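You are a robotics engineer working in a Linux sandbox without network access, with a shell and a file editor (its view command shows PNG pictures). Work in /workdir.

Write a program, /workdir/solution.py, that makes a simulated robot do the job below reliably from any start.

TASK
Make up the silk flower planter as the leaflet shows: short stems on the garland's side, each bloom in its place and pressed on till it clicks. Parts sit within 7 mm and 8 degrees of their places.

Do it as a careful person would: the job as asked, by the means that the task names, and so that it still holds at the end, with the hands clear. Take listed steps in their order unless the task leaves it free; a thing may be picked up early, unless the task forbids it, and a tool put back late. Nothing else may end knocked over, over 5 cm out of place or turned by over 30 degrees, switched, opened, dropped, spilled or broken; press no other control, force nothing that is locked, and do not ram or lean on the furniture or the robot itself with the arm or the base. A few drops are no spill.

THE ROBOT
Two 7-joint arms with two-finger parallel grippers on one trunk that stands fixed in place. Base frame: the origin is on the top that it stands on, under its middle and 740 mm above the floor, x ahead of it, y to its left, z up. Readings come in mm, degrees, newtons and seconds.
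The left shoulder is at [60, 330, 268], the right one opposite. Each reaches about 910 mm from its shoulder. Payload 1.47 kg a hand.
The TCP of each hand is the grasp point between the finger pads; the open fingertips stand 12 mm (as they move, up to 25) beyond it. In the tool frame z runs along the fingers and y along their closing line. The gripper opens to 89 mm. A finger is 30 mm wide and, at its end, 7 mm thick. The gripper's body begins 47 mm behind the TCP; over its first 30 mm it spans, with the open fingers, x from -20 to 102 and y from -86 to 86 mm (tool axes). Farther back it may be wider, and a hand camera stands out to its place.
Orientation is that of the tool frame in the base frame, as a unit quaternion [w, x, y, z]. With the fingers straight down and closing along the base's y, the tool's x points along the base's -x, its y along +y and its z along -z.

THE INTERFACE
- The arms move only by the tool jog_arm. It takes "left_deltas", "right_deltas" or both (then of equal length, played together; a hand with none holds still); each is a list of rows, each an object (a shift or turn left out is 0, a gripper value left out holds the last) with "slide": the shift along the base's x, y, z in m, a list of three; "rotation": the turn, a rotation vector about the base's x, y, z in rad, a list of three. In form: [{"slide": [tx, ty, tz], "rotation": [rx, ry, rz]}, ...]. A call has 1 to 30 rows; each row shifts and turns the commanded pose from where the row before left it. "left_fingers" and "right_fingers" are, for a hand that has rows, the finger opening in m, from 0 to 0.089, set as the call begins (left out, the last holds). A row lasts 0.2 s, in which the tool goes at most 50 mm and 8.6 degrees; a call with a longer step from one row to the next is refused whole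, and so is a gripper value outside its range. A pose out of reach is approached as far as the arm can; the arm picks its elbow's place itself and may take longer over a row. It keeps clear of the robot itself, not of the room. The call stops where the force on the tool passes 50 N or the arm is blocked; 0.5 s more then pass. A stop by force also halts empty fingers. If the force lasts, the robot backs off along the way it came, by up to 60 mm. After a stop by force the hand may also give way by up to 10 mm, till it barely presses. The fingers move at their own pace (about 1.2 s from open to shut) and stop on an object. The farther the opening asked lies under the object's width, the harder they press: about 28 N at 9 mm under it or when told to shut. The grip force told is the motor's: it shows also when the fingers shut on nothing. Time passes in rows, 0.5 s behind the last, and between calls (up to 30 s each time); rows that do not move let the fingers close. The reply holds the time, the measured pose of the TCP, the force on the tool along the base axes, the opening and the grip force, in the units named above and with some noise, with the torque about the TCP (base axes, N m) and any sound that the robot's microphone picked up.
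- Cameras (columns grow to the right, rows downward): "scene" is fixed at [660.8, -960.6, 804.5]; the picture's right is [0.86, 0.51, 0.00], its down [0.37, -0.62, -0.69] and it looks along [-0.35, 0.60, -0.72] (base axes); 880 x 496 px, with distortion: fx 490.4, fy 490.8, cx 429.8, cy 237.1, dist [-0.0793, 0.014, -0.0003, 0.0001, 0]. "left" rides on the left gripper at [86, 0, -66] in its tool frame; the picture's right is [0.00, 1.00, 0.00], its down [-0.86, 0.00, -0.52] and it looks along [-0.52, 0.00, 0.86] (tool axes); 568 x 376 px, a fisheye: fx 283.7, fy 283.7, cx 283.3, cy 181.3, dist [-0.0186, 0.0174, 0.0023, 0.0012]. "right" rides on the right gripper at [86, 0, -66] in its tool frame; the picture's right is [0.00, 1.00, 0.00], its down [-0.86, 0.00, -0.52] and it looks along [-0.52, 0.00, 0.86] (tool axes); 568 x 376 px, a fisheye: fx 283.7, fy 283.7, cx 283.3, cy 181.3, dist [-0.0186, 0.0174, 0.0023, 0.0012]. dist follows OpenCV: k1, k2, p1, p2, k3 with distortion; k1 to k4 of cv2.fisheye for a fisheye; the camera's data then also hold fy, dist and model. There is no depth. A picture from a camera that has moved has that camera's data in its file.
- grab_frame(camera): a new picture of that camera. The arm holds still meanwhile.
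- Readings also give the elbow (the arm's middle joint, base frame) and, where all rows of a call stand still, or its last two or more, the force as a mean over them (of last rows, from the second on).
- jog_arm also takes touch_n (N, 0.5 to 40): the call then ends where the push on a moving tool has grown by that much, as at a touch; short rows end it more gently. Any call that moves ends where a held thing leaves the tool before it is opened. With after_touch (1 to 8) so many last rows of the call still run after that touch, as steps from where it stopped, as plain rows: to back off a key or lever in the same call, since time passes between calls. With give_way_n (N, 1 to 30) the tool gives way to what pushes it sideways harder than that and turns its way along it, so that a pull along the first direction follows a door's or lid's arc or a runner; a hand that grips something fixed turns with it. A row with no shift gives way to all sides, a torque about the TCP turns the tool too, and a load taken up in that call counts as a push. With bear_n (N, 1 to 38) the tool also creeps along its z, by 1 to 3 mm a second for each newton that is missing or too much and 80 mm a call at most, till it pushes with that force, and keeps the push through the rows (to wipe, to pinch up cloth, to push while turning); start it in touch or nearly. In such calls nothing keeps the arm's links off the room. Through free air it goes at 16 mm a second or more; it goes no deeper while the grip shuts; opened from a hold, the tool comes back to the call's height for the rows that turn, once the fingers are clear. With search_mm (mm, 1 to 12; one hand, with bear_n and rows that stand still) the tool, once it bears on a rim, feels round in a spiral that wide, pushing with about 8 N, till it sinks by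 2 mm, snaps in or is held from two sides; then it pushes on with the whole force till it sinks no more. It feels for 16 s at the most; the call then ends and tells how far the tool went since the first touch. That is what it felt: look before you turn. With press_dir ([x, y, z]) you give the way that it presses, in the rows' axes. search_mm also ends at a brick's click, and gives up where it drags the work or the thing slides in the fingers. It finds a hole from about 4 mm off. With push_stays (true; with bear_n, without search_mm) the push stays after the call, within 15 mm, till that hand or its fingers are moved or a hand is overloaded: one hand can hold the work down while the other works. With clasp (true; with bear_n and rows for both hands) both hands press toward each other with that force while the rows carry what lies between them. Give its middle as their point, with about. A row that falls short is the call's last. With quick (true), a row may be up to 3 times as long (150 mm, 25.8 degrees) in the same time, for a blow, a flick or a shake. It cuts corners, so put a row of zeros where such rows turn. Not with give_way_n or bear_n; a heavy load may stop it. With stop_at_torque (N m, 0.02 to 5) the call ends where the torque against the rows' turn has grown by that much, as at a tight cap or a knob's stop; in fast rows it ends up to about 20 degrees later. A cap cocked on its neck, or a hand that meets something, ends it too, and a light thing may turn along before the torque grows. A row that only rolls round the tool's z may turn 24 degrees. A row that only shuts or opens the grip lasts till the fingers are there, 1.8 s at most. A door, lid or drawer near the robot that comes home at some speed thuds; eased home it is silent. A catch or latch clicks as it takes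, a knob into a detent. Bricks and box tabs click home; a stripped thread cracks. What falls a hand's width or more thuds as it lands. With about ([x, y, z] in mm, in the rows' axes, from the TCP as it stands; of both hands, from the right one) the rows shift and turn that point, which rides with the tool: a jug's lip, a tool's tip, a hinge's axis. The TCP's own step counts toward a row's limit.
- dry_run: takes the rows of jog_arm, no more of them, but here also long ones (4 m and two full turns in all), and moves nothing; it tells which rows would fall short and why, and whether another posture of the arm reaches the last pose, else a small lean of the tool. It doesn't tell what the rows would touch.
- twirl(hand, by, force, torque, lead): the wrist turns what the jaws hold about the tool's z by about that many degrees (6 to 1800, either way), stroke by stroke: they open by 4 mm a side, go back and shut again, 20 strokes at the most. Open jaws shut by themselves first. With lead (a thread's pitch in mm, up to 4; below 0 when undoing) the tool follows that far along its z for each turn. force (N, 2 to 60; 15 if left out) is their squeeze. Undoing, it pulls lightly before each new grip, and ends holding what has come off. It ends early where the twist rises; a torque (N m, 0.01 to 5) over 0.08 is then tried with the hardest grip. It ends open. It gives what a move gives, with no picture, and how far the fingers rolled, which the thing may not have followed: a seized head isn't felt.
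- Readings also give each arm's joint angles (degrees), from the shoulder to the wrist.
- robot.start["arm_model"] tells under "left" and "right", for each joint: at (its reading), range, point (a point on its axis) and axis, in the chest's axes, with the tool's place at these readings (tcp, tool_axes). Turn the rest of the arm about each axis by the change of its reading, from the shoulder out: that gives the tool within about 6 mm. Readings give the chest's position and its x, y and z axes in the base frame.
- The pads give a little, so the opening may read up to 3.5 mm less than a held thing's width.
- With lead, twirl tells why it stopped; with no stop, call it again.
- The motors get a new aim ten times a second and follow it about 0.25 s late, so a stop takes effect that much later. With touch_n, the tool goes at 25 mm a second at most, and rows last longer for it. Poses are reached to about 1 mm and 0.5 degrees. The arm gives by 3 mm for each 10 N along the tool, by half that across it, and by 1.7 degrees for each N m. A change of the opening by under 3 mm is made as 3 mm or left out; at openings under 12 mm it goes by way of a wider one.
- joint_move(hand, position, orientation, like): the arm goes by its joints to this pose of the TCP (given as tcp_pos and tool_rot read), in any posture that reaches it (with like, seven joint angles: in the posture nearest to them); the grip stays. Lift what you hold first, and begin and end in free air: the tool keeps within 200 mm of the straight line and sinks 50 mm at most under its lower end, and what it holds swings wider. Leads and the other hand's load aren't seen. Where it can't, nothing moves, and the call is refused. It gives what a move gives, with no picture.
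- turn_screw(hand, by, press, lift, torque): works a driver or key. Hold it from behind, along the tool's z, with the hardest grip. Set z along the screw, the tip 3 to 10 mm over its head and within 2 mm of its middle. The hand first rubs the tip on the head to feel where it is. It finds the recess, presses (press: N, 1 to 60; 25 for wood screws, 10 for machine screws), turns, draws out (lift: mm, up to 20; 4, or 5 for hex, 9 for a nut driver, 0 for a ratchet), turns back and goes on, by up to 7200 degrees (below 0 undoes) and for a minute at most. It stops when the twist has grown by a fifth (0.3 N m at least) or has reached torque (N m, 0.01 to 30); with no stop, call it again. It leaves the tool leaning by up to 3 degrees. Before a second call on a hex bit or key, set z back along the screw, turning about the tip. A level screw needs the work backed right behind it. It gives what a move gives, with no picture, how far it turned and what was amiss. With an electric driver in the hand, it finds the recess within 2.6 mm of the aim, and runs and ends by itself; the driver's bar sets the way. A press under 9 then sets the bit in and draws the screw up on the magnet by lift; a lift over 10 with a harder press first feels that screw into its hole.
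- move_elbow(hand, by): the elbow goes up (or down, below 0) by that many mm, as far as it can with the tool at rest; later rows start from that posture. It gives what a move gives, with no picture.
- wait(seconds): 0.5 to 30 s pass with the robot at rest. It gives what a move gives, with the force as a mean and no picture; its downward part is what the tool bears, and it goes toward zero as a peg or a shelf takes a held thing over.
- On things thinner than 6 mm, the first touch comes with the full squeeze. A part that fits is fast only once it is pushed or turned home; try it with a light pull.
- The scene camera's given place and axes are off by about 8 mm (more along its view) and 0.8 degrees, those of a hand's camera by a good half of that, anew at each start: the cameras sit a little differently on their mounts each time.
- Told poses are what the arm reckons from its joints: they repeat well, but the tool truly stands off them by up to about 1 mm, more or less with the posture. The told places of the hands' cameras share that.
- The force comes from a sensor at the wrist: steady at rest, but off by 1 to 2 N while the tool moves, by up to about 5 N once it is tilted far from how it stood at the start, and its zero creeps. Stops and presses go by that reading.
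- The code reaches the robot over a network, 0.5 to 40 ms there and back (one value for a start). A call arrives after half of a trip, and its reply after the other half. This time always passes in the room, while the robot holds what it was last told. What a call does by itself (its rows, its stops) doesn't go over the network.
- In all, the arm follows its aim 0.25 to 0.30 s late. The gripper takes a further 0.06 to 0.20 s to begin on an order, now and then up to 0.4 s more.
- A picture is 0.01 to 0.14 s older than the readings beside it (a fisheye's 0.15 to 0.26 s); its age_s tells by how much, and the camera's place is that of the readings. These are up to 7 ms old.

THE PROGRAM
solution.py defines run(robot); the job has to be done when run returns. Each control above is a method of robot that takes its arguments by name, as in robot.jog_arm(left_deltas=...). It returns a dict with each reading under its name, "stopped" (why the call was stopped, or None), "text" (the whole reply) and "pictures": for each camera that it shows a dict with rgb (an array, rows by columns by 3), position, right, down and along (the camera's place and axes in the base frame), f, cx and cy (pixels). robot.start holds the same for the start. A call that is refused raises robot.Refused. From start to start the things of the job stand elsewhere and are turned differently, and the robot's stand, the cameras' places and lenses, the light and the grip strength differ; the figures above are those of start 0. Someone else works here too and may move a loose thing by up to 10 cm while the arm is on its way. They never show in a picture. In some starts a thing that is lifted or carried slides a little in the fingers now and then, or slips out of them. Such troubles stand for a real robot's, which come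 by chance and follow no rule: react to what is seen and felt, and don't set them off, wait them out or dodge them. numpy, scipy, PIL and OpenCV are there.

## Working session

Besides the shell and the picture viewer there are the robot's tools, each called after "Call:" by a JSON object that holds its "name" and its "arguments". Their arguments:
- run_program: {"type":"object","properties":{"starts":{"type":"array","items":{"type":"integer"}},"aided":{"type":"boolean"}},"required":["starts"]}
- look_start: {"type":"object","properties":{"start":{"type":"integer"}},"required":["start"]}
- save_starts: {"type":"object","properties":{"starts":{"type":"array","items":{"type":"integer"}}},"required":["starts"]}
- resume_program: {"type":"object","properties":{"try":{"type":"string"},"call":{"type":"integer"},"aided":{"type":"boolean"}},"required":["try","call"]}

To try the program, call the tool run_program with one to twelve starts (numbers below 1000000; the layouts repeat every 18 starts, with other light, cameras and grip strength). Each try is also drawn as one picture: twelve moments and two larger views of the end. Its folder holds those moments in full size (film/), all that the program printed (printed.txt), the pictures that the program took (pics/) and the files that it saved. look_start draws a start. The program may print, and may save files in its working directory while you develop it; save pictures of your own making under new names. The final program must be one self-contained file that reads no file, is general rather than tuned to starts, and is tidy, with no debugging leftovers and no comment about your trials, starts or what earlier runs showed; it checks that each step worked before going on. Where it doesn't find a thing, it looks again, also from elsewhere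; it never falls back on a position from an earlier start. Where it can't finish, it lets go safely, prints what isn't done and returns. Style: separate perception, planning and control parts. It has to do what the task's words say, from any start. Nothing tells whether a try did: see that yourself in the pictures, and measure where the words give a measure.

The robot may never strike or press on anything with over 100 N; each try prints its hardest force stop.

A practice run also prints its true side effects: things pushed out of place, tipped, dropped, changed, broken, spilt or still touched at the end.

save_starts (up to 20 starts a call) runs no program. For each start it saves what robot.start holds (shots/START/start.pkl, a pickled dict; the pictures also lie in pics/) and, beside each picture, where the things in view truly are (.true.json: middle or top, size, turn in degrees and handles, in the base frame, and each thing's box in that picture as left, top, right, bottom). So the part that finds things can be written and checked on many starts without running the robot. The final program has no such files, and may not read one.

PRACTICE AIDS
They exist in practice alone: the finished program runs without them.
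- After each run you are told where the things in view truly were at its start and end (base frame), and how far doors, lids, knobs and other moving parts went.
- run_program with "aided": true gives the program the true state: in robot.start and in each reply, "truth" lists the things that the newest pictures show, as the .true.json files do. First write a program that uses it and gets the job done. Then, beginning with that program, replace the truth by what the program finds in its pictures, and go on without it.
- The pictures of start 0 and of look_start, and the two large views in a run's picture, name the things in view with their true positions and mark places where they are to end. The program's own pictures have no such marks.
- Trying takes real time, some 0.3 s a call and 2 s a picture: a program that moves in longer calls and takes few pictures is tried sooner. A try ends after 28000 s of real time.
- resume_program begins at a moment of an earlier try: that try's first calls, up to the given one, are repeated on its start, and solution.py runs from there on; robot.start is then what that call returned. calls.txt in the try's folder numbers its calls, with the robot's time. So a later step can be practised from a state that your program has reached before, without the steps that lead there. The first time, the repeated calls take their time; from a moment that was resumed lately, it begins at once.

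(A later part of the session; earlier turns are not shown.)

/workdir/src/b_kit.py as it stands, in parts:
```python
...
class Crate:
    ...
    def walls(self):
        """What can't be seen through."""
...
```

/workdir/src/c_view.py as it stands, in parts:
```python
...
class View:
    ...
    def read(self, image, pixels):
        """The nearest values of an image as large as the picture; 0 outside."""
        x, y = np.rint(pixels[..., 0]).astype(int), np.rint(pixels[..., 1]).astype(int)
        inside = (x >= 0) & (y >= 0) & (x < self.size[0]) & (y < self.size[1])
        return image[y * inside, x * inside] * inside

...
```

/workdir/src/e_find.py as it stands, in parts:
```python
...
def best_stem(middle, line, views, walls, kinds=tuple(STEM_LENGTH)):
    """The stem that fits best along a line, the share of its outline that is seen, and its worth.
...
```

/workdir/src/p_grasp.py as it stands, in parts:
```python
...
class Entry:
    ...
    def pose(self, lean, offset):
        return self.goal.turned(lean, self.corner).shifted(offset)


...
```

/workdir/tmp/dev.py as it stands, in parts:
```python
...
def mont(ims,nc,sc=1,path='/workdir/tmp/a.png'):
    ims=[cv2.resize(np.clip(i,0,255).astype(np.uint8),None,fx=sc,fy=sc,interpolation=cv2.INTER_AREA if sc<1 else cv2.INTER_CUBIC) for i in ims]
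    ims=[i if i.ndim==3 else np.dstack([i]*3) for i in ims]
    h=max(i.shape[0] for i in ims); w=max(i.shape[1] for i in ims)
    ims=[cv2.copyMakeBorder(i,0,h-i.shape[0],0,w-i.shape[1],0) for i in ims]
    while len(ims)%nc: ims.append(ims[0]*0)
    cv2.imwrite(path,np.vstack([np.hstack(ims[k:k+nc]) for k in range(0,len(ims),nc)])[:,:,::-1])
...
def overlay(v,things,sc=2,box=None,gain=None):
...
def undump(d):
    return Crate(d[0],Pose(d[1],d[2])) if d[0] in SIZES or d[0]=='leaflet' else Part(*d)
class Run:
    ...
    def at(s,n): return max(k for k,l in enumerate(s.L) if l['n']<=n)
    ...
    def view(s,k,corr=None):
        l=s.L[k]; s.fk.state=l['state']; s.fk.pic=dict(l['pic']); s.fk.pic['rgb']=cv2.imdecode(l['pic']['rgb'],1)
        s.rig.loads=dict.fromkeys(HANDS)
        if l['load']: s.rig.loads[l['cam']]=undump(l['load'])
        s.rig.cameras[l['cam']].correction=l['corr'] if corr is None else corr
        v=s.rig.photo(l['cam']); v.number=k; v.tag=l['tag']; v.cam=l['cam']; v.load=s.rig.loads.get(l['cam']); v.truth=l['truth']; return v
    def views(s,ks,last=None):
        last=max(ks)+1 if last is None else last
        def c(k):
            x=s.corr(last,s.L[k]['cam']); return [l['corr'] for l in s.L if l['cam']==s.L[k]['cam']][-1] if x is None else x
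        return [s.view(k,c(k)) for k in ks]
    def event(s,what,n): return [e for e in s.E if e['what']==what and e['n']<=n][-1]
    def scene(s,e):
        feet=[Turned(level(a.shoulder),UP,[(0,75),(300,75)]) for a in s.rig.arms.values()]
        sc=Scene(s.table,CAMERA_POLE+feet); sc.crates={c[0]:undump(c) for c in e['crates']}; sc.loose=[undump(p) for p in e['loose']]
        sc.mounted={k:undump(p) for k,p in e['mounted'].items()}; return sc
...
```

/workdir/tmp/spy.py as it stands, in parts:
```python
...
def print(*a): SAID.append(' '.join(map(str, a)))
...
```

```bash
cd /workdir && cat src/r_rig.py tmp/spy.py tmp/dev.py tmp/seg.sh tmp/mkres.py
```

```text
# ======================================================================================
# Control
# ======================================================================================

WIDE_OPEN = 88.0
WIDTHS = {"holder": (52, 59), "long": (3.5, 11), "short": (3.5, 11), **dict.fromkeys(BLOOMS, (34, 49))}


def other(hand):
    return HANDS[1 - HANDS.index(hand)]


class Rig:
    """The robot's readings, cameras and plain moves."""

    def __init__(self, robot):
        self.robot, self.state = robot, robot.start
        self.arms = {hand: Arm(hand, self.state["arm_model"][hand], self.state["chest position"]) for hand in HANDS}
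        self.cameras = {name: Camera() for name in ("scene", *HANDS)}
        self.loads = dict.fromkeys(HANDS)

    def joints(self, hand):
        return np.array(self.state[hand + "_joint angles"], float)

    def pose(self, hand):
        return Pose(self.state[hand + "_tcp_pos"], Rotation.from_quat(np.roll(self.state[hand + "_tool_rot"], -1)).as_matrix())

    def opening(self, hand):
        return float(np.clip(self.state[hand + "_grip_width"], 0, 89))

    def force(self, hand):
        return np.array(self.state[hand + "_force"], float)

    def heard(self, sound):
        return any(sound in line for line in self.state["text"].splitlines() if "heard" in line)

    def grips(self, hand, kind):
        """Whether the fingers press on something as wide as a thing of this kind."""
        low, high = WIDTHS[kind]
        return low < self.opening(hand) < high and self.state[hand + "_grip_force"] > 5

    def held(self):
        """The loads by hand, as they now lie in the room."""
        return {hand: load.placed(self.pose(hand)) for hand, load in self.loads.items() if load}

    def tool_spheres(self, hand):
        load = self.loads[hand]
        return np.vstack([hand_spheres(self.opening(hand))] + ([load.spheres()] if load else []))

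    def solids(self, hand, berth=35.0):
        return self.arms[hand].solids(self.joints(hand), self.tool_spheres(hand), berth)

    def space(self, hand, room, tool_spheres=None):
        tool_spheres = self.tool_spheres(hand) if tool_spheres is None else tool_spheres
        return Space(self.arms[hand], tool_spheres, room, CAMERA_POLE + self.solids(other(hand)))

    def photo(self, camera):
        self.state = self.robot.wait(seconds=0.5)
        picture = self.robot.grab_frame(camera=camera)["pictures"][camera]
        spheres, grippers = [POLE_SPHERES], {}
        for hand in HANDS:
            *links, _ = self.solids(hand, berth=0)
            grippers[hand] = placed_spheres(hand_spheres(self.opening(hand)), self.pose(hand)) + [0, 0, 0, 1]
            spheres += [np.column_stack([balls.centres, balls.radii + 6]) for balls in links]
            spheres += [grippers[hand], self.arms[hand].flange]
            if self.loads[hand]:
                spheres.append(placed_spheres(self.loads[hand].spheres(), self.pose(hand)) + [0, 0, 0, 2])
        tool = self.pose(camera) if camera in HANDS else None
        return View(picture, self.cameras[camera], np.vstack(spheres), tool, grippers.get(camera))

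    def travel(self, space, goal):
        """Go by the joints to a posture, round whatever is in the way."""
        hand = space.arm.hand
        for _ in range(4):
            path = route(space, self.joints(hand), goal)
            if path is None:
                break
            if all(self._swing(space.arm, corner, corner is path[-1]) for corner in path):
                return
        raise NoWay(f"the {hand} arm finds no free way")

    def _swing(self, arm, goal, last):
        """One straight line of the joints, in steps that the arm accepts. False if it takes a posture of its own."""
        start = self.joints(arm.hand)
        stops = list(np.linspace(goal, start, int(effort(start, goal) / 55) + 2)[:-1])
        while stops:
            q = stops[-1]
            if not self._joint_move(arm, q):
                if effort(start, q) > 8:
                    stops.append((start + q) / 2)
                    continue
                self.glide(arm.hand, arm.pose(q), leeway=16.0)
            start = stops.pop()
            planned, taken = arm.link_centres(*arm.links([q, self.joints(arm.hand)]))[:, arm.link_of >= 3]
            if norm(planned - taken).max() > 60 and (stops or not last):
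                return False
        return True

    def _joint_move(self, arm, q):
        pose = arm.pose(q)
        try:
            self.state = self.robot.joint_move(
                hand=arm.hand, position=pose.p.tolist(), like=q.tolist(),
                orientation=np.roll(Rotation.from_matrix(pose.R).as_quat(), 1).tolist())
        except self.robot.Refused:
            return False
        if self.state["stopped"]:
            raise Trouble(f"the {arm.hand} arm was stopped on its way: {self.state['stopped']}")
        return True

    def jog(self, hand, rows, **options):
        self.state = self.robot.jog_arm(**{hand + "_deltas": rows}, **options)
        return self.state["stopped"]

    def feel(self, hand, goal, touch, creep=0.0):
        """Go in a straight line, slowly over the last mm, till something pushes back. Returns how far the goal still is."""
        start = self.pose(hand)
        distance, angle = start.gap(goal)
        slow = np.linspace(min(creep, distance), 0, int(min(creep, distance) / 1.5) + 2 if creep else 1)
        brisk = np.linspace(distance, slow[0], int(max((distance - slow[0]) / 20, angle / 6)) + 2)
        shares = -np.diff(np.concatenate([brisk, slow[1:]])) / max(distance, 1e-6)
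        turns = np.where(np.arange(len(shares)) < len(brisk) - 1, 1 / (len(brisk) - 1), 0)
        spin = Rotation.from_matrix(goal.R @ start.R.T).as_rotvec()
        rows = [{"slide": (share * (goal.p - start.p) / 1000).tolist(), "rotation": (part * spin).tolist()}
                for share, part in zip(shares, turns)]
        stopped = self.jog(hand, rows, touch_n=touch)
        if stopped and "as was asked" not in stopped:
            raise Trouble(f"the {hand} arm was stopped: {stopped}")
        return (goal.p - self.pose(hand).p) @ unit(goal.p - start.p)

    def glide(self, hand, goal, touch=8.0, leeway=4.0):
        """Go in a straight line through what should be free air."""
        for _ in range(2):
            self.feel(hand, goal, touch)
            distance, angle = self.pose(hand).gap(goal)
            if self.state["stopped"] or distance < 2.5 and angle < 2:
                break
        if distance > leeway or angle > 0.75 * leeway:
            raise (Trouble if self.state["stopped"] else NoWay)(f"the {hand} hand came to a stop {distance:.0f} mm from its aim")

    def shift(self, hand, by):
        """A plain short move, which may press on something."""
        stopped = self.jog(hand, [{"slide": (np.asarray(by) / 1000).tolist()}])
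        if stopped:
            raise Trouble(f"the {hand} arm was stopped: {stopped}")

    def fingers(self, hand, opening):
        self.jog(hand, [{"slide": [0, 0, 0]}], **{hand + "_fingers": opening / 1000})
        return self.opening(hand)




# ---------------------------------------------------------------- dev only
import time, traceback, pickle
np.set_printoptions(suppress=True, precision=1, linewidth=200)
LOG = []; MOVES = []; FEELS = []
def say(*a):
    _print(f"[{SPY.n:3d} {SPY.t:4.0f}s c{time.process_time():3.0f}]", *a, file=OUT)
import io, builtins
OUT = io.StringIO(); _print = builtins.print; SAID = []
def print(*a): SAID.append(' '.join(map(str, a)))
def tpart(t):
    ax = heading(t['yaw']) * np.sin(np.radians(t['tilt'])) + UP * np.cos(np.radians(t['tilt']))
    kind = t['name'].split()[0]; p = Part(kind, np.zeros(3), ax); c = np.array(t['centre'], float)
    if p.is_stem and t['tilt'] > 45: c = c + 3 * UP
    p.foot = c - ax * p.length / 2
    return p
def vs(thing):
    T = SPY.truth
    if not T: return ''
    if isinstance(thing, Crate):
        ts = [t for t in T if thing.kind in t['name'] and ('leaflet' in t['name']) == (thing.kind == 'leaflet')]
        if not ts: return 'no truth'
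        t = ts[0]
        return f"err {thing.middle - t['centre']} yaw {(bearing(thing.pose.R[:, 0]) - t['yaw'] + 90) % 180 - 90:.2f} tilt {angle_between(thing.pose.R[:, 2], UP):.1f}/{t.get('tilt')}"
    ts = [t for t in T if t['name'].endswith('stem' if thing.is_stem else 'bloom')]
    if not ts: return 'no truth'
    c = thing.at(thing.length / 2)
    q = min((tpart(t) for t in ts), key=lambda q: norm(q.at(q.length / 2) - c))
    return f"err mid {c - q.at(q.length / 2)} foot {thing.foot - q.foot} tip {thing.tip - q.tip} lean {thing.lean:.1f}/{q.lean:.0f}"
class Spy:
    def __init__(s, r):
        s.r = r; s.start = r.start; s.Refused = r.Refused; s.truth = r.start.get('truth'); s.n = 0; s.d = r.start; s.t = 0; s.verbose = False; s.pics = 0
    def note(s, k, ok):
        load = s.job.rig.loads[k['hand']]
        MOVES.append(dict(n=s.n, hand=k['hand'], ok=ok, like=k['like'], q={h: s.d[h + '_joint angles'] for h in HANDS}, load=load and dump(load), width=s.d[k['hand'] + '_grip_width']))
    def __getattr__(s, n):
        def f(**k):
            try: d = getattr(s.r, n)(**k)
            except s.Refused as e:
                say('REFUSED', n, str(e)[:60], np.round(k.get('like', 0)), np.array(s.d[k['hand'] + '_joint angles'])); s.note(k, False); raise
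            if n == 'joint_move': s.note(k, True)
            s.d = {**s.d, **d}; s.n += 1; s.t = d.get('time_s', s.t)
            if n == 'grab_frame':
                s.truth = d.get('truth'); s.last = d['pictures'][k['camera']]; s.pics += 1
            if n == 'joint_move':
                dv = np.abs(np.array(d[k['hand'] + '_joint angles']) - k['like']).max()
                if dv > 25: say('dev', round(dv), np.round(k['like']), d[k['hand'] + '_joint angles'])
            heard = [l for l in d.get('text', '').splitlines() if 'heard' in l]
            if n == 'jog_arm' and (s.verbose or d.get('stopped') or heard):
                h = 'left' if 'left_deltas' in k else 'right'
                say('   jog', len(k[h + '_deltas']), np.array(d[h + '_tcp_pos']), 'F', np.array(d[h + '_force']), 'w', d[h + '_grip_width'], d[h + '_grip_force'], (d.get('stopped') or '')[:70], heard or '')
            elif d.get('stopped') or heard: say('  ', n, d.get('stopped'), heard)
            return d
        return f
def wrap(cls, name, after=None, before=None):
    orig = getattr(cls, name)
    def f(self, *a, **k):
        if before: before(self, *a, **k)
        r = orig(self, *a, **k)
        if after: after(self, r, *a, **k)
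        return r
    setattr(cls, name, f)
def _photo(rig, v, cam):
    pic = dict(SPY.last); pic['rgb'] = cv2.imencode('.jpg', np.asarray(pic['rgb']), [1, 97])[1]
    v.number = len(LOG)
    LOG.append(dict(cam=cam, tag=[f.name for f in traceback.extract_stack() if f.name not in ('f', '_photo', 'look_at', 'inspect')][-1], n=SPY.n, pic=pic, truth=SPY.truth, corr=rig.cameras[cam].correction.copy(),
                    load=rig.loads.get(cam) and dump(rig.loads[cam]), state={k: x for k, x in rig.state.items() if k not in ('pictures', 'truth')}))
def dump(t):
    return (t.kind, t.pose.p, t.pose.R) if isinstance(t, Crate) else (t.kind, t.foot, t.axis)
wrap(Rig, 'photo', _photo)
EVENTS = []
def event(what, scene, **k):
    EVENTS.append(dict(what=what, n=SPY.n, pics=len(LOG), crates=[dump(c) for c in scene.crates.values()], loose=[dump(p) for p in scene.loose],
                       mounted={key: dump(p) for key, p in scene.mounted.items()}, **k))
def _stock(sc, r, views):
    event('stock', sc, views=[v.number for v in views])
    say('stock', len(views), 'views; unseen', sc.unseen(), '|', ' '.join(f"{t.kind}{t.middle.round().astype(int).tolist()}".replace(' ', '') for t in sc.things()))
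wrap(Scene, 'take_stock', _stock)
wrap(Job, 'calibrate', lambda j, r, v: say('calib', j.hand, j.rig.cameras[j.hand].correction.round(2).tolist(), j.hand in j.calibrated))
wrap(Job, 'find_garland', lambda j, r: say('garland', j.scene.garland_known, round(bearing(j.scene.holder.pose.R[:, 0]))))
def plan_text(p):
    return f"{p.hand} {p.thing.kind} {p.thing.middle} -> {p.place.middle} mount {p.mounting} cost {p.hold.cost:.0f}+{p.pick.cost:.0f}+{p.put.cost:.0f} open {p.hold.opening}"
wrap(Planner, 'next_move', lambda s, p, *a: say('PLAN', plan_text(p)), lambda s, kind, place: event('plan', s.scene, kind=kind, place=dump(place)))
wrap(Scene, 'restudy', lambda s, r, t, v: say('restudy', r.kind, 'moved', r.middle - t.middle, vs(r)), lambda s, t, v: event('restudy', s, thing=dump(t), views=[x.number for x in v]))
wrap(Scene, 'restudy_holder', lambda s, r, v: say('holder', vs(s.holder)))
wrap(Scene, 'restudy_stem', lambda s, r, h, v: say('stem', h, vs(s.standing(h, stem_for(h)))), lambda s, h, v: event('restudy_stem', s, hole=h, views=[x.number for x in v]))
wrap(Job, 'check_stem', lambda j, r, h: say('stem stands', h, vs(j.scene.standing(h, stem_for(h))) if (h, stem_for(h)) in j.scene.mounted else 'NOT: LOOSE'), lambda j, h: event('check_stem', j.scene, hole=h))
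wrap(Job, 'pick', lambda j, p, *a: say('picked', p and plan_text(p), 'w', j.rig.opening(j.hand)))
def _pre(j, v): j._was = j.rig.loads[j.hand]
def _post(j, r, v):
    now = j.rig.loads[j.hand]
    d = f"dfoot {now.foot - j._was.foot} dang {angle_between(now.axis, j._was.axis):.1f}" if isinstance(now, Part) else f"d {now.pose.p - j._was.pose.p} {now.pose.gap(j._was.pose)[1]:.1f}"
    say('load', d, '|', vs(now.placed(v.tool)))
wrap(Job, 'check_load', _post, _pre)
def _feel(rig, r, hand, goal, touch, creep=0):
    P = rig.pose(hand); FEELS.append((SPY.n, bool(rig.state['stopped']), P.p - goal.p, np.degrees(Rotation.from_matrix(P.R @ goal.R.T).as_rotvec())))
wrap(Rig, 'feel', _feel)
def _on(j, *a, **k): SPY.verbose = True
def _off(j, *a, **k): SPY.verbose = False
wrap(Job, 'probe', None, _on); wrap(Job, 'enter_planter', None, _on); wrap(Job, 'let_go', None, _off); wrap(Job, 'recover', None, _off); wrap(Job, 'grip', _off, _on)
_init = Trouble.__init__
def _trouble(self, *a):
    _init(self, *a); say('TROUBLE', a[0], [f.name for f in traceback.extract_stack()[-6:-1] if f.name != 'f'])
Trouble.__init__ = _trouble
Job.MOST_TROUBLES = 7
def run(robot):
    global SPY
    SPY = Spy(robot); job = SPY.job = Job(SPY)
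    try: job.run()
    except Exception as e:
        traceback.print_exc(file=OUT); SAID.append('CRASH ' + repr(e))
    say('end; pictures', SPY.pics)
    open('log.txt', 'w').write(OUT.getvalue()); _print(' | '.join(SAID)[-420:])
    t = job.scene.table
    pickle.dump(dict(log=LOG, events=EVENTS, moves=MOVES, feels=FEELS, model=SPY.start['arm_model'], table=(t.frame.p, t.frame.R, t.low, t.high), truth=[]), open('data.pkl', 'wb'))
import sys,pickle,glob,time,os
SRC=sorted(glob.glob('/workdir/src/*.py'))
for f in SRC: exec(compile(open(f).read(),f,'exec'))
np.set_printoptions(suppress=True,precision=2,linewidth=200)
class Fake:
    def __init__(s,model,state): s.start=dict(state,arm_model=model)
    def wait(s,seconds): return s.state
    def grab_frame(s,camera): return {'pictures':{camera:s.pic}}
def load(path):
    D=pickle.load(open(path if path.endswith('.pkl') else path+'/data.pkl','rb')); fk=Fake(D['model'],D['log'][0]['state']); rig=Rig(fk); V=[]
    for l in D['log']:
        fk.state=l['state']; fk.pic=dict(l['pic']); fk.pic['rgb']=cv2.imdecode(l['pic']['rgb'],1)
        v=rig.photo(l['cam']); v.tag=l['tag']; v.cam=l['cam']; v.tool=rig.pose(l['cam']) if l['cam'] in HANDS else None; V.append(v)
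    return rig,V,D['truth']
def mont(ims,nc,sc=1,path='/workdir/tmp/a.png'):
    ims=[cv2.resize(np.clip(i,0,255).astype(np.uint8),None,fx=sc,fy=sc,interpolation=cv2.INTER_AREA if sc<1 else cv2.INTER_CUBIC) for i in ims]
    ims=[i if i.ndim==3 else np.dstack([i]*3) for i in ims]
    h=max(i.shape[0] for i in ims); w=max(i.shape[1] for i in ims)
    ims=[cv2.copyMakeBorder(i,0,h-i.shape[0],0,w-i.shape[1],0) for i in ims]
    while len(ims)%nc: ims.append(ims[0]*0)
    cv2.imwrite(path,np.vstack([np.hstack(ims[k:k+nc]) for k in range(0,len(ims),nc)])[:,:,::-1])
def tpart(t):
    ax=heading(t['yaw'])*np.sin(np.radians(t['tilt']))+UP*np.cos(np.radians(t['tilt']))
    kind=t['name'].split()[0]; p=Part(kind,np.zeros(3),ax); c=np.array(t['centre'],float)
    if p.is_stem and t['tilt']>45: c=c+3*UP
    p.foot=c-ax*p.length/2; return p
PAL=np.zeros((256,3)); 
for b,c in ((TABLE,(110,150,200)),(WHITE,(255,255,255)),(WOOD,(220,160,90)),(OLIVE,(130,160,40)),(GREEN,(0,130,30)),(RED,(230,0,0)),(YELLOW,(255,240,0)),(PURPLE,(150,0,220))): PAL[b]=c
RUNS=['014_start0','015_start7','015_start5','015_start9','015_start12','015_start13','015_start14']
def calibrated(r):
    rig,V,T=load('/workdir/runs/'+r); table=find_table(V[0]); S=[v for v in V if v.tag=='survey']
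    for v in S: v.renew()
    h=find_crate('holder',S,table,least=0.5); C=[v for v in V if v.tag in('survey','calib')]
    for reach in (18,5):
        for cam in [rig.cameras[k] for k in HANDS if k!=V[1].cam]+[V[1].camera]: h,n=fit_holes(h,[v for v in C if v.camera is cam],[cam],reach)
        for v in V: v.renew()
    return rig,V,T,table,h

def report(found,T,name):
    left=[t for t in T if t['name'].endswith(name)]; seen=[]
    for t in left:
        if all(norm(np.array(t['centre'])-u['centre'])>3 for u in seen): seen.append(t)
    for p in found:
        c=p.at(p.length/2); t=min(seen,key=lambda t:norm(c-tpart(t).at(tpart(t).length/2))) if seen else None
        if t is None or norm(c-t['centre'])>25: print('    EXTRA',p.kind,c,getattr(p,'dbg','')); continue
        q=tpart(t); seen.remove(t); e=c-q.at(q.length/2); a=angle_between(p.axis,q.axis)
        if p.is_stem and t['tilt'] in ((86,69,91,93) if q.kind=='long' else (83,)): a=abs(p.lean-t['tilt'])
        bad=(p.is_stem and (p.kind!=q.kind or a>4)) or norm(e)>7.5
        print('    BAD' if bad else '    ok ',p.kind,q.kind,'tilt',t['tilt'],e.round(1),round(a,1),getattr(p,'dbg',''))
    for t in seen: print('    MISSED',t['name'],t['centre'],t['tilt'])
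def overlay(v,things,sc=2,box=None,gain=None):
    im=v.rgb*(gain or min(2.2,235/np.percentile(v.rgb,98)))
    im=cv2.resize(np.clip(im,0,255).astype(np.uint8),None,fx=sc,fy=sc,interpolation=cv2.INTER_CUBIC)
    for t in things:
        P,N,k=silhouette(v.pose.p,[s.corners() for s,_,_ in t.pieces()],4 if isinstance(t,Crate) else 1.5)
        for x,y in (v.pixels(P)+0.5)*sc-0.5:
            if 0<=x<im.shape[1]-1 and 0<=y<im.shape[0]-1: im[int(y+.5),int(x+.5)]=(255,0,255)
    if box is not None:
        c=((v.pixels(box[0])+.5)*sc).astype(int); h=box[1]; im=cv2.copyMakeBorder(im,2*h,2*h,2*h,2*h,0); c=np.clip(c,-h,[im.shape[1]-3*h,im.shape[0]-3*h])
        im=im[c[1]+h:c[1]+3*h,c[0]+h:c[0]+3*h]
    return im

def undump(d):
    return Crate(d[0],Pose(d[1],d[2])) if d[0] in SIZES or d[0]=='leaflet' else Part(*d)
class Run:
    def __init__(s,name):
        s.D=D=pickle.load(open(glob.glob('/workdir/runs/'+name+'/data.pkl')[0],'rb')); s.L=D['log']; s.E=D['events']
        s.fk=Fake(D['model'],s.L[0]['state']); s.rig=Rig(s.fk); t=D['table']; s.table=Table(Pose(t[0],t[1]),t[2],t[3]); s.cache={}
        for k,l in enumerate(s.L):
            if len(s.rig.cameras[l['cam']].table_tints)<7: s.view(k)
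        s.cache={}
    def at(s,n): return max(k for k,l in enumerate(s.L) if l['n']<=n)
    def corr(s,k,cam):
        return next((l['corr'] for l in s.L[k:] if l['cam']==cam),None)
    def view(s,k,corr=None):
        l=s.L[k]; s.fk.state=l['state']; s.fk.pic=dict(l['pic']); s.fk.pic['rgb']=cv2.imdecode(l['pic']['rgb'],1)
        s.rig.loads=dict.fromkeys(HANDS)
        if l['load']: s.rig.loads[l['cam']]=undump(l['load'])
        s.rig.cameras[l['cam']].correction=l['corr'] if corr is None else corr
        v=s.rig.photo(l['cam']); v.number=k; v.tag=l['tag']; v.cam=l['cam']; v.load=s.rig.loads.get(l['cam']); v.truth=l['truth']; return v
    def views(s,ks,last=None):
        last=max(ks)+1 if last is None else last
        def c(k):
            x=s.corr(last,s.L[k]['cam']); return [l['corr'] for l in s.L if l['cam']==s.L[k]['cam']][-1] if x is None else x
        return [s.view(k,c(k)) for k in ks]
    def event(s,what,n): return [e for e in s.E if e['what']==what and e['n']<=n][-1]
    def scene(s,e):
        feet=[Turned(level(a.shoulder),UP,[(0,75),(300,75)]) for a in s.rig.arms.values()]
        sc=Scene(s.table,CAMERA_POLE+feet); sc.crates={c[0]:undump(c) for c in e['crates']}; sc.loose=[undump(p) for p in e['loose']]
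        sc.mounted={k:undump(p) for k,p in e['mounted'].items()}; return sc
def zoom(v,things,at,h=150,sc=2,gain=None): return overlay(v,things,sc,(at,h),gain)
#!/bin/bash
awk -F'[][ ]+' -v a=$2 -v b=$3 '$2>=a && $2<=b' runs/$1/log.txt | grep -v " stock \|jog 1 .*\] w [0-9.]* [0-9.]*  $" | sed 's/ s c *[0-9]*\]/]/; s/: the force on the tool.*//; s/^\[ *\([0-9]*\) [^]]*\]/\1/' | cut -c1-${4:-170}
# usage: mkres.py RUN call  -> writes tmp/res.py which seeds the job's knowledge from the last 'plan' event before the call
exec(open('/workdir/tmp/dev.py').read())
nm,n=sys.argv[1],int(sys.argv[2]); R=Run(nm); e=R.event('plan',n)
L=lambda d:(d[0],np.asarray(d[1]).tolist(),np.asarray(d[2]).tolist())
cor={h:[l['corr'] for l in R.L if l['cam']==h and l['n']<=n][-1].tolist() for h in HANDS if any(l['cam']==h and l['n']<=n for l in R.L)}
t=R.D['table']
open('/workdir/tmp/res.py','w').write(f'''
MODEL={R.D['model']!r}
_job_init=Job.__init__
def _seeded(self, robot):
    robot.start = dict(robot.start, arm_model=MODEL); robot.start.setdefault('chest position', {list(R.L[0]['state']['chest position'])!r})
    _job_init(self, robot); rig=self.rig
    und=lambda d: Crate(d[0],Pose(d[1],d[2])) if d[0] in SIZES or d[0]=='leaflet' else Part(d[0],np.array(d[1]),np.array(d[2]))
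    feet=[Turned(level(a.shoulder),UP,[(0,75),(300,75)]) for a in rig.arms.values()]
    sc=self.scene=Scene(Table(Pose({t[0].tolist()},{t[1].tolist()}),np.array({t[2].tolist()}),np.array({t[3].tolist()})),CAMERA_POLE+feet)
    sc.crates={{c[0]:und(c) for c in {[L(c) for c in e['crates']]!r}}}; sc.loose=[und(c) for c in {[L(c) for c in e['loose']]!r}]
    sc.mounted={{k:und(p) for k,p in { {k:L(p) for k,p in e['mounted'].items()}!r}.items()}}; sc.garland_known=sc.seated
    for h,c in {cor!r}.items():
        rig.cameras[h].correction=np.array(c)
        if any(c): self.calibrated.add(h); self.refined.add(h)
Job.__init__=_seeded
Job.MOST_MOVES={int(sys.argv[3]) if len(sys.argv)>3 else 60}
''')
```

```bash
cd /workdir && cp -r src src_bak5 && tmp/seg.sh 025_start36 0 700 200 | head -120; grep " stock " runs/025_start36/log.txt | cut -c1-420 | head
```

```text
51 calib right [1.26, -3.63, -1.8, 0.16, -0.02, 0.04] True
51 PLAN right holder [ 440.7 -216.9   31. ] -> [ 323.9 -423.9   39. ] mount True cost 0+3+18 open 76
61 calib right [-1.2, -4.1, -1.87, 0.09, 0.33, 0.1] True
68 restudy holder moved [-0.2 -0.4  0. ] 
73    jog 9 [ 440.4 -217.2   70.2] F [ 0.2  0.5 -0.2] w 76.0 0.1  
76 picked right holder [ 440.5 -217.2   31. ] -> [ 323.9 -423.9   39. ] mount True cost 0+3+18 open 76 w 56.0
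83 load d [-0.3  0.3  0.6] 0.1 | 
87 load d [ 0.3 -0.2 -0.6] 0.0 | 
88    jog 3 [ 329.4 -431.7  141.1] F [-1.   0.  -1.8] w 56.0 26.1  
89    jog 7 [ 329.6 -431.7  128.3] F [-1.   0.  -1.4] w 56.0 26.3  
90    jog 8 [ 334.6 -426.   128.1] F [-1.3 -0.1 -1.7] w 56.0 26.4 stopped in row 8 (right hand)
92    jog 8 [ 334.4 -435.3  119.2] F [-0.1  0.1 -1.7] w 56.0 26.8 stopped in row 8 (right hand)
93    jog 3 [ 322.7 -425.   115.4] F [ 0.9 -0.4 -1.5] w 56.0 26.4  
94    jog 8 [ 322.8 -424.9   78.4] F [-0.1  0.2  2.4] w 56.0 26.5  
100 garland True -133
107 calib left [0.01, -0.05, 0.7, 0.08, 0.11, 0.03] False
107 PLAN right long [216.8  60.9  15.1] -> [ 377.3 -389.7  114.5] mount True cost 12+12+7 open 26
116 restudy long moved [ 0.  -0.7 -0.1] 
121    jog 9 [212.6  62.5  32.4] F [-2.6 -0.4 -1. ] w 26.1 0.1  
124 picked right long [216.8  60.2  15. ] -> [ 377.3 -389.7  114.5] mount True cost 12+9+7 open 26 w 6.1
131 load dfoot [0.3 0.  1. ] dang 0.4 | 
131 holder 
136 load dfoot [-0.   0.2 -0.6] dang 0.3 | 
138    jog 9 [ 394.1 -394.   150.4] F [-3.4 -0.6 -1.4] w 6.1 26.7  
139    jog 8 [ 394.9 -394.1  112.5] F [-3.2 -0.7  0.9] w 6.1 26.6  
147 stem stands 1 
147 PLAN right long [311.6 -33.6  15.2] -> [ 320.1 -451.   114.2] mount True cost 12+19+9 open 26
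154 restudy long moved [-0.6  0.4 -0.3] 
160    jog 9 [310.9 -28.   32.4] F [ 2.2  0.  -2. ] w 26.1 0.0  
163 picked right long [310.9 -33.2  15. ] -> [ 320.1 -451.   114.2] mount True cost 12+16+9 open 26 w 6.1
171 load dfoot [-0.3  0.5  0.7] dang 0.5 | 
171 holder 
176 load dfoot [-0.3  0.2  1. ] dang 0.6 | 
178    jog 9 [ 334.4 -461.5  150.4] F [-1.8 -1.  -1.7] w 6.1 27.3  
179    jog 8 [ 334.7 -461.7  112.3] F [-1.7 -0.7 -1.6] w 6.1 26.7  
187 stem stands 3 
187 PLAN left long [  62.4 -201.5   14.9] -> [ 263.4 -512.7  114.1] mount True cost 22+35+29 open 26
194 REFUSED joint_move it found no way there; nothing moved [ 81.  18.  -4. 106.  27.  55.  59.] [ 81.6   4.6   1.6 126.7  23.7  40.1 126.1]
195 REFUSED joint_move it found no way there; nothing moved [ 81.  18.  -4. 106.  27.  55.  59.] [ 77.1  11.4   3.3 116.6  24.1  46.8  93.3]
196 REFUSED joint_move it found no way there; nothing moved [ 81.  18.  -4. 106.  27.  55.  59.] [ 81.9  14.8  -3.1 111.3  25.9  50.8  75.6]
200 restudy long moved [ 6.9  8.  17.9] 
206 TROUBLE the long stem is no longer where it was seen ['run', 'advance', 'pick', 'confirm']
247 PLAN left long [  62.7 -200.8   16.2] -> [ 263.4 -512.7  114.1] mount True cost 22+32+29 open 26
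257 restudy long moved [ 7.9  6.8 16.9] 
262    jog 9 [  78.1 -181.8   47.1] F [-0.1  0.1  0.1] w 25.5 0.2  
264 TROUBLE the fingers closed to 0 mm on the long stem ['advance', 'pick', 'grip']
304 PLAN left long [  62.7 -201.2   15.7] -> [ 263.4 -512.7  114.1] mount True cost 22+33+29 open 26
320 restudy long moved [ 7.1 19.9 38.9] 
326 TROUBLE the long stem is no longer where it was seen ['run', 'advance', 'pick', 'confirm']
366 PLAN left long [  62.5 -201.5   15.2] -> [ 263.4 -512.7  114.1] mount True cost 22+33+29 open 26
374 restudy long moved [ 6.5  7.3 16.4] 
380 TROUBLE the long stem is no longer where it was seen ['run', 'advance', 'pick', 'confirm']
415 dev 27 [-38.  -0.   9.  99. -13.  85. 107.] [-11.2, 0.0, -17.8, 98.6, -12.8, 85.2, 107.6]
421 PLAN left long [  62.1 -202.    16. ] -> [ 263.4 -512.7  114.1] mount True cost 22+33+30 open 26
431 restudy long moved [ 8.   8.  16.3] 
436    jog 9 [  88.2 -190.2   48.1] F [-0.4  0.4  0.1] w 26.1 0.2  
438 TROUBLE the fingers closed to 0 mm on the long stem ['advance', 'pick', 'grip']
479 PLAN left long [  62.3 -201.1   15.1] -> [ 263.4 -512.7  114.1] mount True cost 22+34+29 open 26
488 restudy long moved [ 7.   6.7 17. ] 
494 TROUBLE the long stem is no longer where it was seen ['run', 'advance', 'pick', 'confirm']
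529 dev 28 [ 2.  1.  1. 97. -4. 86. 34.] [28.5, 1.6, -26.1, 96.7, -3.7, 86.2, 33.0]
530 dev 40 [-29.  -0.   0.  99. -13.  85. 107.] [10.9, -0.1, -40.2, 98.6, -12.5, 85.1, 107.2]
536 PLAN left long [  62.7 -201.2   15.9] -> [ 263.4 -512.7  114.1] mount True cost 22+32+29 open 26
547 restudy long moved [17.2 12.9 45. ] 
548 REFUSED joint_move it found no way there; nothing moved [54. 29. 17. 80. 38. 81. 11.] [ 76.6  18.    1.  106.3  24.7  54.1  60.6]
548 REFUSED joint_move it found no way there; nothing moved [65. 24.  9. 93. 32. 68. 36.] [ 76.6  18.    1.  106.3  24.7  54.1  60.6]
548 REFUSED joint_move it found no way there; nothing moved [ 71.  21.   5. 100.  28.  61.  48.] [ 76.6  18.    1.  106.3  24.7  54.1  60.6]
549 REFUSED joint_move it found no way there; nothing moved [ 71.  21.   5. 100.  28.  61.  48.] [ 74.5  19.2   2.2 103.3  26.8  57.4  54.1]
550 REFUSED joint_move it found no way there; nothing moved [65. 24.  9. 93. 32. 68. 36.] [ 72.6  20.7   3.1 100.1  28.5  60.8  49.1]
550 REFUSED joint_move it found no way there; nothing moved [68. 22.  7. 97. 30. 64. 42.] [ 72.6  20.7   3.1 100.1  28.5  60.8  49.1]
552 REFUSED joint_move it found no way there; nothing moved [65. 24.  9. 93. 32. 68. 36.] [ 72.6  20.7   3.1 100.2  28.5  60.8  49.1]
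554 TROUBLE the left hand came to a stop 29 mm from its aim ['pick', 'travel', '<genexpr>', '_swing', 'glide']
559 dev 147 [ 54. -50.   0.  93.   0.  54. -18.] [-92.9, -47.8, -4.7, 90.6, 137.3, 134.1, -42.3]
582 dev 28 [-32.  -0.   2.  99. -13.  85. 107.] [-3.8, -0.2, -25.4, 98.8, -12.4, 85.2, 107.5]
597 PLAN left long [  61.7 -201.3   15.6] -> [ 263.4 -512.7  114.1] mount True cost 22+42+29 open 26
609 restudy long moved [ 7.6  6.8 15.6] 
614 TROUBLE the long stem is no longer where it was seen ['run', 'advance', 'pick', 'confirm']
614 TROUBLE the left arm finds no place to wait ['run', 'run', 'finish', 'park', 'parking']
614 end; pictures 141
[ 51   68s c 11] stock 13 views; unseen [] | holder[441,-217,31] leaflet[531,-30,132] planter[324,-424,26] block[202,-102,18] board[570,-470,5] long[217,61,15] long[312,-34,15] short[270,-272,16] long[62,-201,15] short[164,-196,17] short[179,-124,65] red[495,-546,26] red[664,-574,26] white[632,-378,26] yellow[532,-377,35] yellow[552,-591,27] purple[703,-412,26]
[247  385s c 41] stock 10 views; unseen [] | holder[323,-425,39] leaflet[532,-30,132] planter[324,-425,26] block[202,-102,18] board[570,-470,5] long[63,-201,16] short[270,-273,17] short[165,-195,18] short[179,-125,65] red[495,-547,27] red[663,-574,26] white[632,-378,27] yellow[532,-377,36] yellow[551,-591,28] purple[703,-412,26] long[377,-389,114] long[322,-452,114]
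[304  488s c 65] stock 10 views; unseen [] | holder[323,-425,39] leaflet[532,-30,132] planter[323,-425,26] block[202,-102,18] board[570,-470,5] short[270,-273,17] long[63,-201,16] short[165,-195,17] short[179,-125,65] red[663,-575,25] red[494,-547,26] white[632,-378,28] yellow[532,-377,36] yellow[549,-594,27] purple[702,-411,27] long[377,-389,114] long[322,-452,114]
[366  594s c 89] stock 10 views; unseen [] | holder[323,-425,39] leaflet[531,-30,132] planter[324,-425,26] block[203,-102,18] board[570,-470,5] short[270,-273,17] long[62,-201,15] short[165,-195,17] short[179,-125,65] red[663,-574,26] red[494,-547,26] white[632,-378,27] yellow[532,-377,36] yellow[551,-592,27] purple[703,-411,25] long[377,-389,114] long[322,-452,114]
[421  690s c118] stock 10 views; unseen [] | holder[323,-425,39] leaflet[531,-30,132] planter[324,-425,26] block[203,-102,18] board[570,-470,5] short[270,-273,17] long[62,-202,16] short[164,-195,17] short[179,-125,65] red[664,-574,26] red[495,-546,26] white[632,-378,27] yellow[532,-377,36] yellow[550,-591,30] purple[703,-412,26] long[377,-389,114] long[322,-452,114]
[479  802s c146] stock 10 views; unseen [] | holder[323,-425,39] leaflet[531,-30,132] planter[324,-425,26] block[202,-102,18] board[570,-470,5] short[270,-273,17] long[62,-201,15] short[164,-195,17] short[179,-125,65] red[664,-574,25] red[495,-547,26] white[632,-378,27] yellow[532,-377,35] yellow[552,-591,27] purple[703,-412,26] long[377,-389,114] long[322,-452,114]
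[536  904s c179] stock 10 views; unseen [] | holder[323,-425,39] leaflet[531,-30,132] planter[324,-425,26] block[202,-102,18] board[570,-470,5] short[270,-273,17] long[63,-201,16] short[165,-195,17] short[179,-125,65] red[495,-547,26] red[663,-575,26] white[632,-378,27] yellow[532,-377,36] yellow[551,-592,30] purple[703,-411,24] long[377,-389,114] long[322,-452,114]
[597 1014s c207] stock 10 views; unseen [] | holder[323,-425,39] leaflet[531,-30,132] planter[324,-425,26] block[203,-102,18] board[570,-470,5] short[270,-273,17] long[62,-201,16] short[165,-196,18] short[180,-125,65] red[495,-546,26] red[663,-574,26] white[633,-377,26] yellow[532,-377,36] yellow[551,-591,28] purple[703,-411,25] long[377,-389,114] long[322,-452,114]
```

```bash
cd /workdir && cat > tmp/q.py <<'E'
exec(open('/workdir/tmp/dev.py').read())
R=Run('025_start36')
ims=[]
for n in (200,257,320):
    e=R.event('restudy',n); sc=R.scene(e); th=undump(e['thing']); V=R.views(e['views'])
    print(n,e['views'],[v.pose.p for v in V], th.foot, th.tip)
    seen,share,w=best_stem(th.middle,th.axis,V,sc.walls(),[th.kind]); print(seen.foot,seen.tip,share,w)
    for v in V: ims.append(overlay(v,[th,seen],1))
    if len(V)==1: ims.append(ims[-1]*0)
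mont(ims,2)
E
python3 tmp/q.py
```

```text
200 [41, 42] [array([103.06, -78.75, 168.84]), array([ 212.64, -208.77,  200.78])] [  -5.2  -144.04    2.89] [ 129.99 -258.87   26.99]
[   1.41 -136.09   22.53] [ 137.23 -250.83   43.18] 0.7196969696969697 1.2044354838709659
257 [55, 56] [array([110.17, -50.58, 203.27]), array([ 253.5 , -229.76,  244.96])] [  -5.37 -144.32    2.81] [ 130.85 -257.32   29.58]
[   3.63 -135.27   25.55] [ 137.78 -252.79   40.77] 0.7047244094488189 1.2247311827956968
320 [69, 70] [array([ 56.47, -44.19, 203.42]), array([ 253.77, -231.94,  244.64])] [  -5.26 -144.33    2.8 ] [ 130.58 -258.02   28.62]
[ 144.54 -248.87   56.59] [  15.7  -124.71   61.56] 0.4775510204081633 0.4718413978494587
```

View /workdir/tmp/a.png

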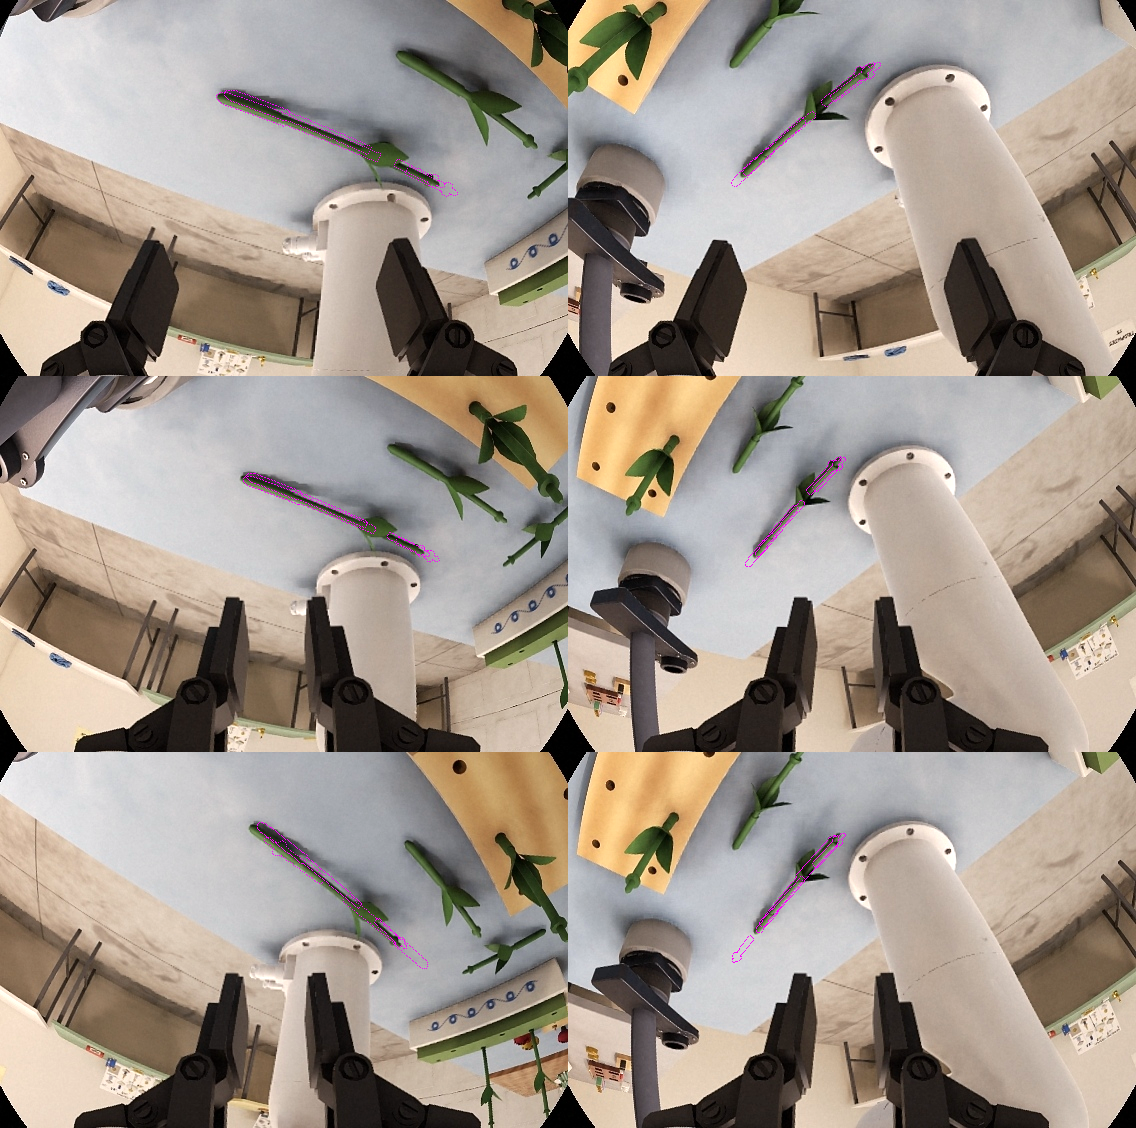

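```bash
cd /workdir && tmp/seg.sh 025_start40 0 700 200 | head -50; grep " stock " runs/025_start40/log.txt | cut -c1-260 | head -4; ls runs/025_start40 runs/025_start40/film; sed -n 68,84p runs/025_start40/calls.txt | cut -c1-150
```

```text
49 calib left [-1.71, 2.2, -4.16, -0.0, 0.74, -0.4] True
49 PLAN left holder [420.8 155.3  31. ] -> [350.2 264.7  39. ] mount True cost 0+3+17 open 76
59 calib left [-1.4, 1.34, -4.36, -0.13, 0.7, -0.42] True
65 restudy holder moved [0.2 0.3 0.2] 
70    jog 9 [420.9 154.9  70. ] F [ 0.2 -0.3  0.3] w 76.1 0.0  
73 picked left holder [421.  155.6  31.2] -> [350.2 264.7  39. ] mount True cost 0+2+17 open 76 w 55.9
79 load d [-0.  -0.5  5.3] 0.1 | 
80    joint_move stopped (left hand): the held thing left the tool; the commanded pose is now the measured one []
80 TROUBLE the left arm was stopped on its way: stopped (left hand): the held thing left the tool; the commanded pose is now the measured one ['bring', 'travel', '<genexpr>', '_swing', '_joint_move']
161 calib right [-0.07, 3.98, -34.84, -0.63, -0.08, -0.07] False
224 dev 29 [ -2. -49. -19.  41.  12.  39. -28.] [-12.0, -44.8, -34.1, 38.8, 40.9, 43.8, -36.4]
245 calib right [-0.0, 3.45, -37.55, -0.56, -0.07, -0.06] False
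245 TROUBLE not found: planter, white ['_run_code', '<module>', 'run', 'run', 'survey']
318 calib right [-0.01, 3.46, -38.67, -0.57, -0.08, -0.07] False
352 TROUBLE no way is found to bring the holder to its place ['run', 'run', 'advance', 'next_move']
426 calib right [-0.02, 3.45, -38.6, -0.57, -0.08, -0.07] False
503 calib right [1.36, -2.79, -4.36, -0.01, -0.02, -0.43] False
503 TROUBLE not found: planter ['_run_code', '<module>', 'run', 'run', 'survey']
544 TROUBLE no way is found to bring the holder to its place ['run', 'run', 'advance', 'next_move']
611 calib right [-0.08, 4.12, -38.03, -0.66, -0.08, -0.07] False
642 TROUBLE no way is found to bring the holder to its place ['run', 'run', 'advance', 'next_move']
[ 49   67s c 14] stock 13 views; unseen [] | holder[421,155,31] leaflet[522,32,132] planter[350,265,26] block[533,434,18] board[165,67,5] long[339,488,15] long[782,340,9] short[604,311,16] short[204,342,17] short[487,524,16] long[710,433,16] red[102,141,27] re
[119  174s c 24] stock 10 views; unseen ['planter'] | holder[373,243,31] leaflet[522,32,132] block[533,433,18] board[165,67,5] long[339,487,15] short[605,311,17] long[781,340,8] short[204,342,17] short[487,524,16] long[711,433,15] red[175,180,28] red[102,141,2
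[161  244s c 33] stock 10 views; unseen ['planter'] | holder[373,243,31] leaflet[522,32,132] block[533,433,18] board[165,67,5] long[339,487,15] short[605,311,17] long[781,340,8] short[204,342,17] long[711,433,15] short[487,524,16] red[175,180,28] red[102,141,2
[193  296s c 41] stock 17 views; unseen ['planter', 'white'] | holder[373,243,31] leaflet[522,32,132] block[533,433,18] board[165,68,5] long[339,487,15] short[605,311,17] long[782,340,9] short[204,342,17] long[711,433,15] short[486,524,17] red[175,181,28] red[
runs/025_start40:
calls.txt
data.pkl
film
film.png
log.txt
pics
printed.txt
solution.py

runs/025_start40/film:
00_0s.png
01_48s.png
02_105s.png
03_141s.png
04_228s.png
05_357s.png
06_554s.png
07_684s.png
08_843s.png
09_960s.png
10_1129s.png
11_1325s.png
68 105.2 s wait
69 105.2 s grab_frame
70 109.3 s jog_arm
71 110.6 s jog_arm
72 112.3 s jog_arm
73 115.5 s jog_arm
74 117.8 s joint_move
75 118.8 s wait
76 118.8 s grab_frame
77 120.9 s joint_move
78 121.9 s wait
79 121.9 s grab_frame
80 123.6 s joint_move
81 125.0 s jog_arm
82 126.0 s wait
83 126.0 s grab_frame
84 127.5 s joint_move
```

```bash
cd /workdir && cat > tmp/q.py <<'E'
exec(open('/workdir/tmp/dev.py').read())
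R=Run('025_start40')
k=R.at(80); 
print([(j,R.L[j]['n'],R.L[j]['tag'],R.L[j]['cam']) for j in range(k-2,k+14)])
ims=[overlay(R.view(j),[],1) for j in (k,k+2,k+3,k+4,k+5,k+6)]
mont(ims,2)
E
python3 tmp/q.py
```

```text
[(19, 69, 'pick', 'left'), (20, 76, 'seat_holder', 'left'), (21, 79, 'seat_holder', 'left'), (22, 83, 'survey', 'scene'), (23, 87, 'sweep', 'left'), (24, 90, 'sweep', 'left'), (25, 93, 'sweep', 'left'), (26, 96, 'sweep', 'left'), (27, 100, 'sweep', 'left'), (28, 103, 'sweep', 'left'), (29, 107, 'sweep', 'left'), (30, 111, 'sweep', 'left'), (31, 114, 'sweep', 'left'), (32, 119, 'sweep', 'left'), (33, 124, 'sweep', 'right'), (34, 128, 'sweep', 'right')]
```

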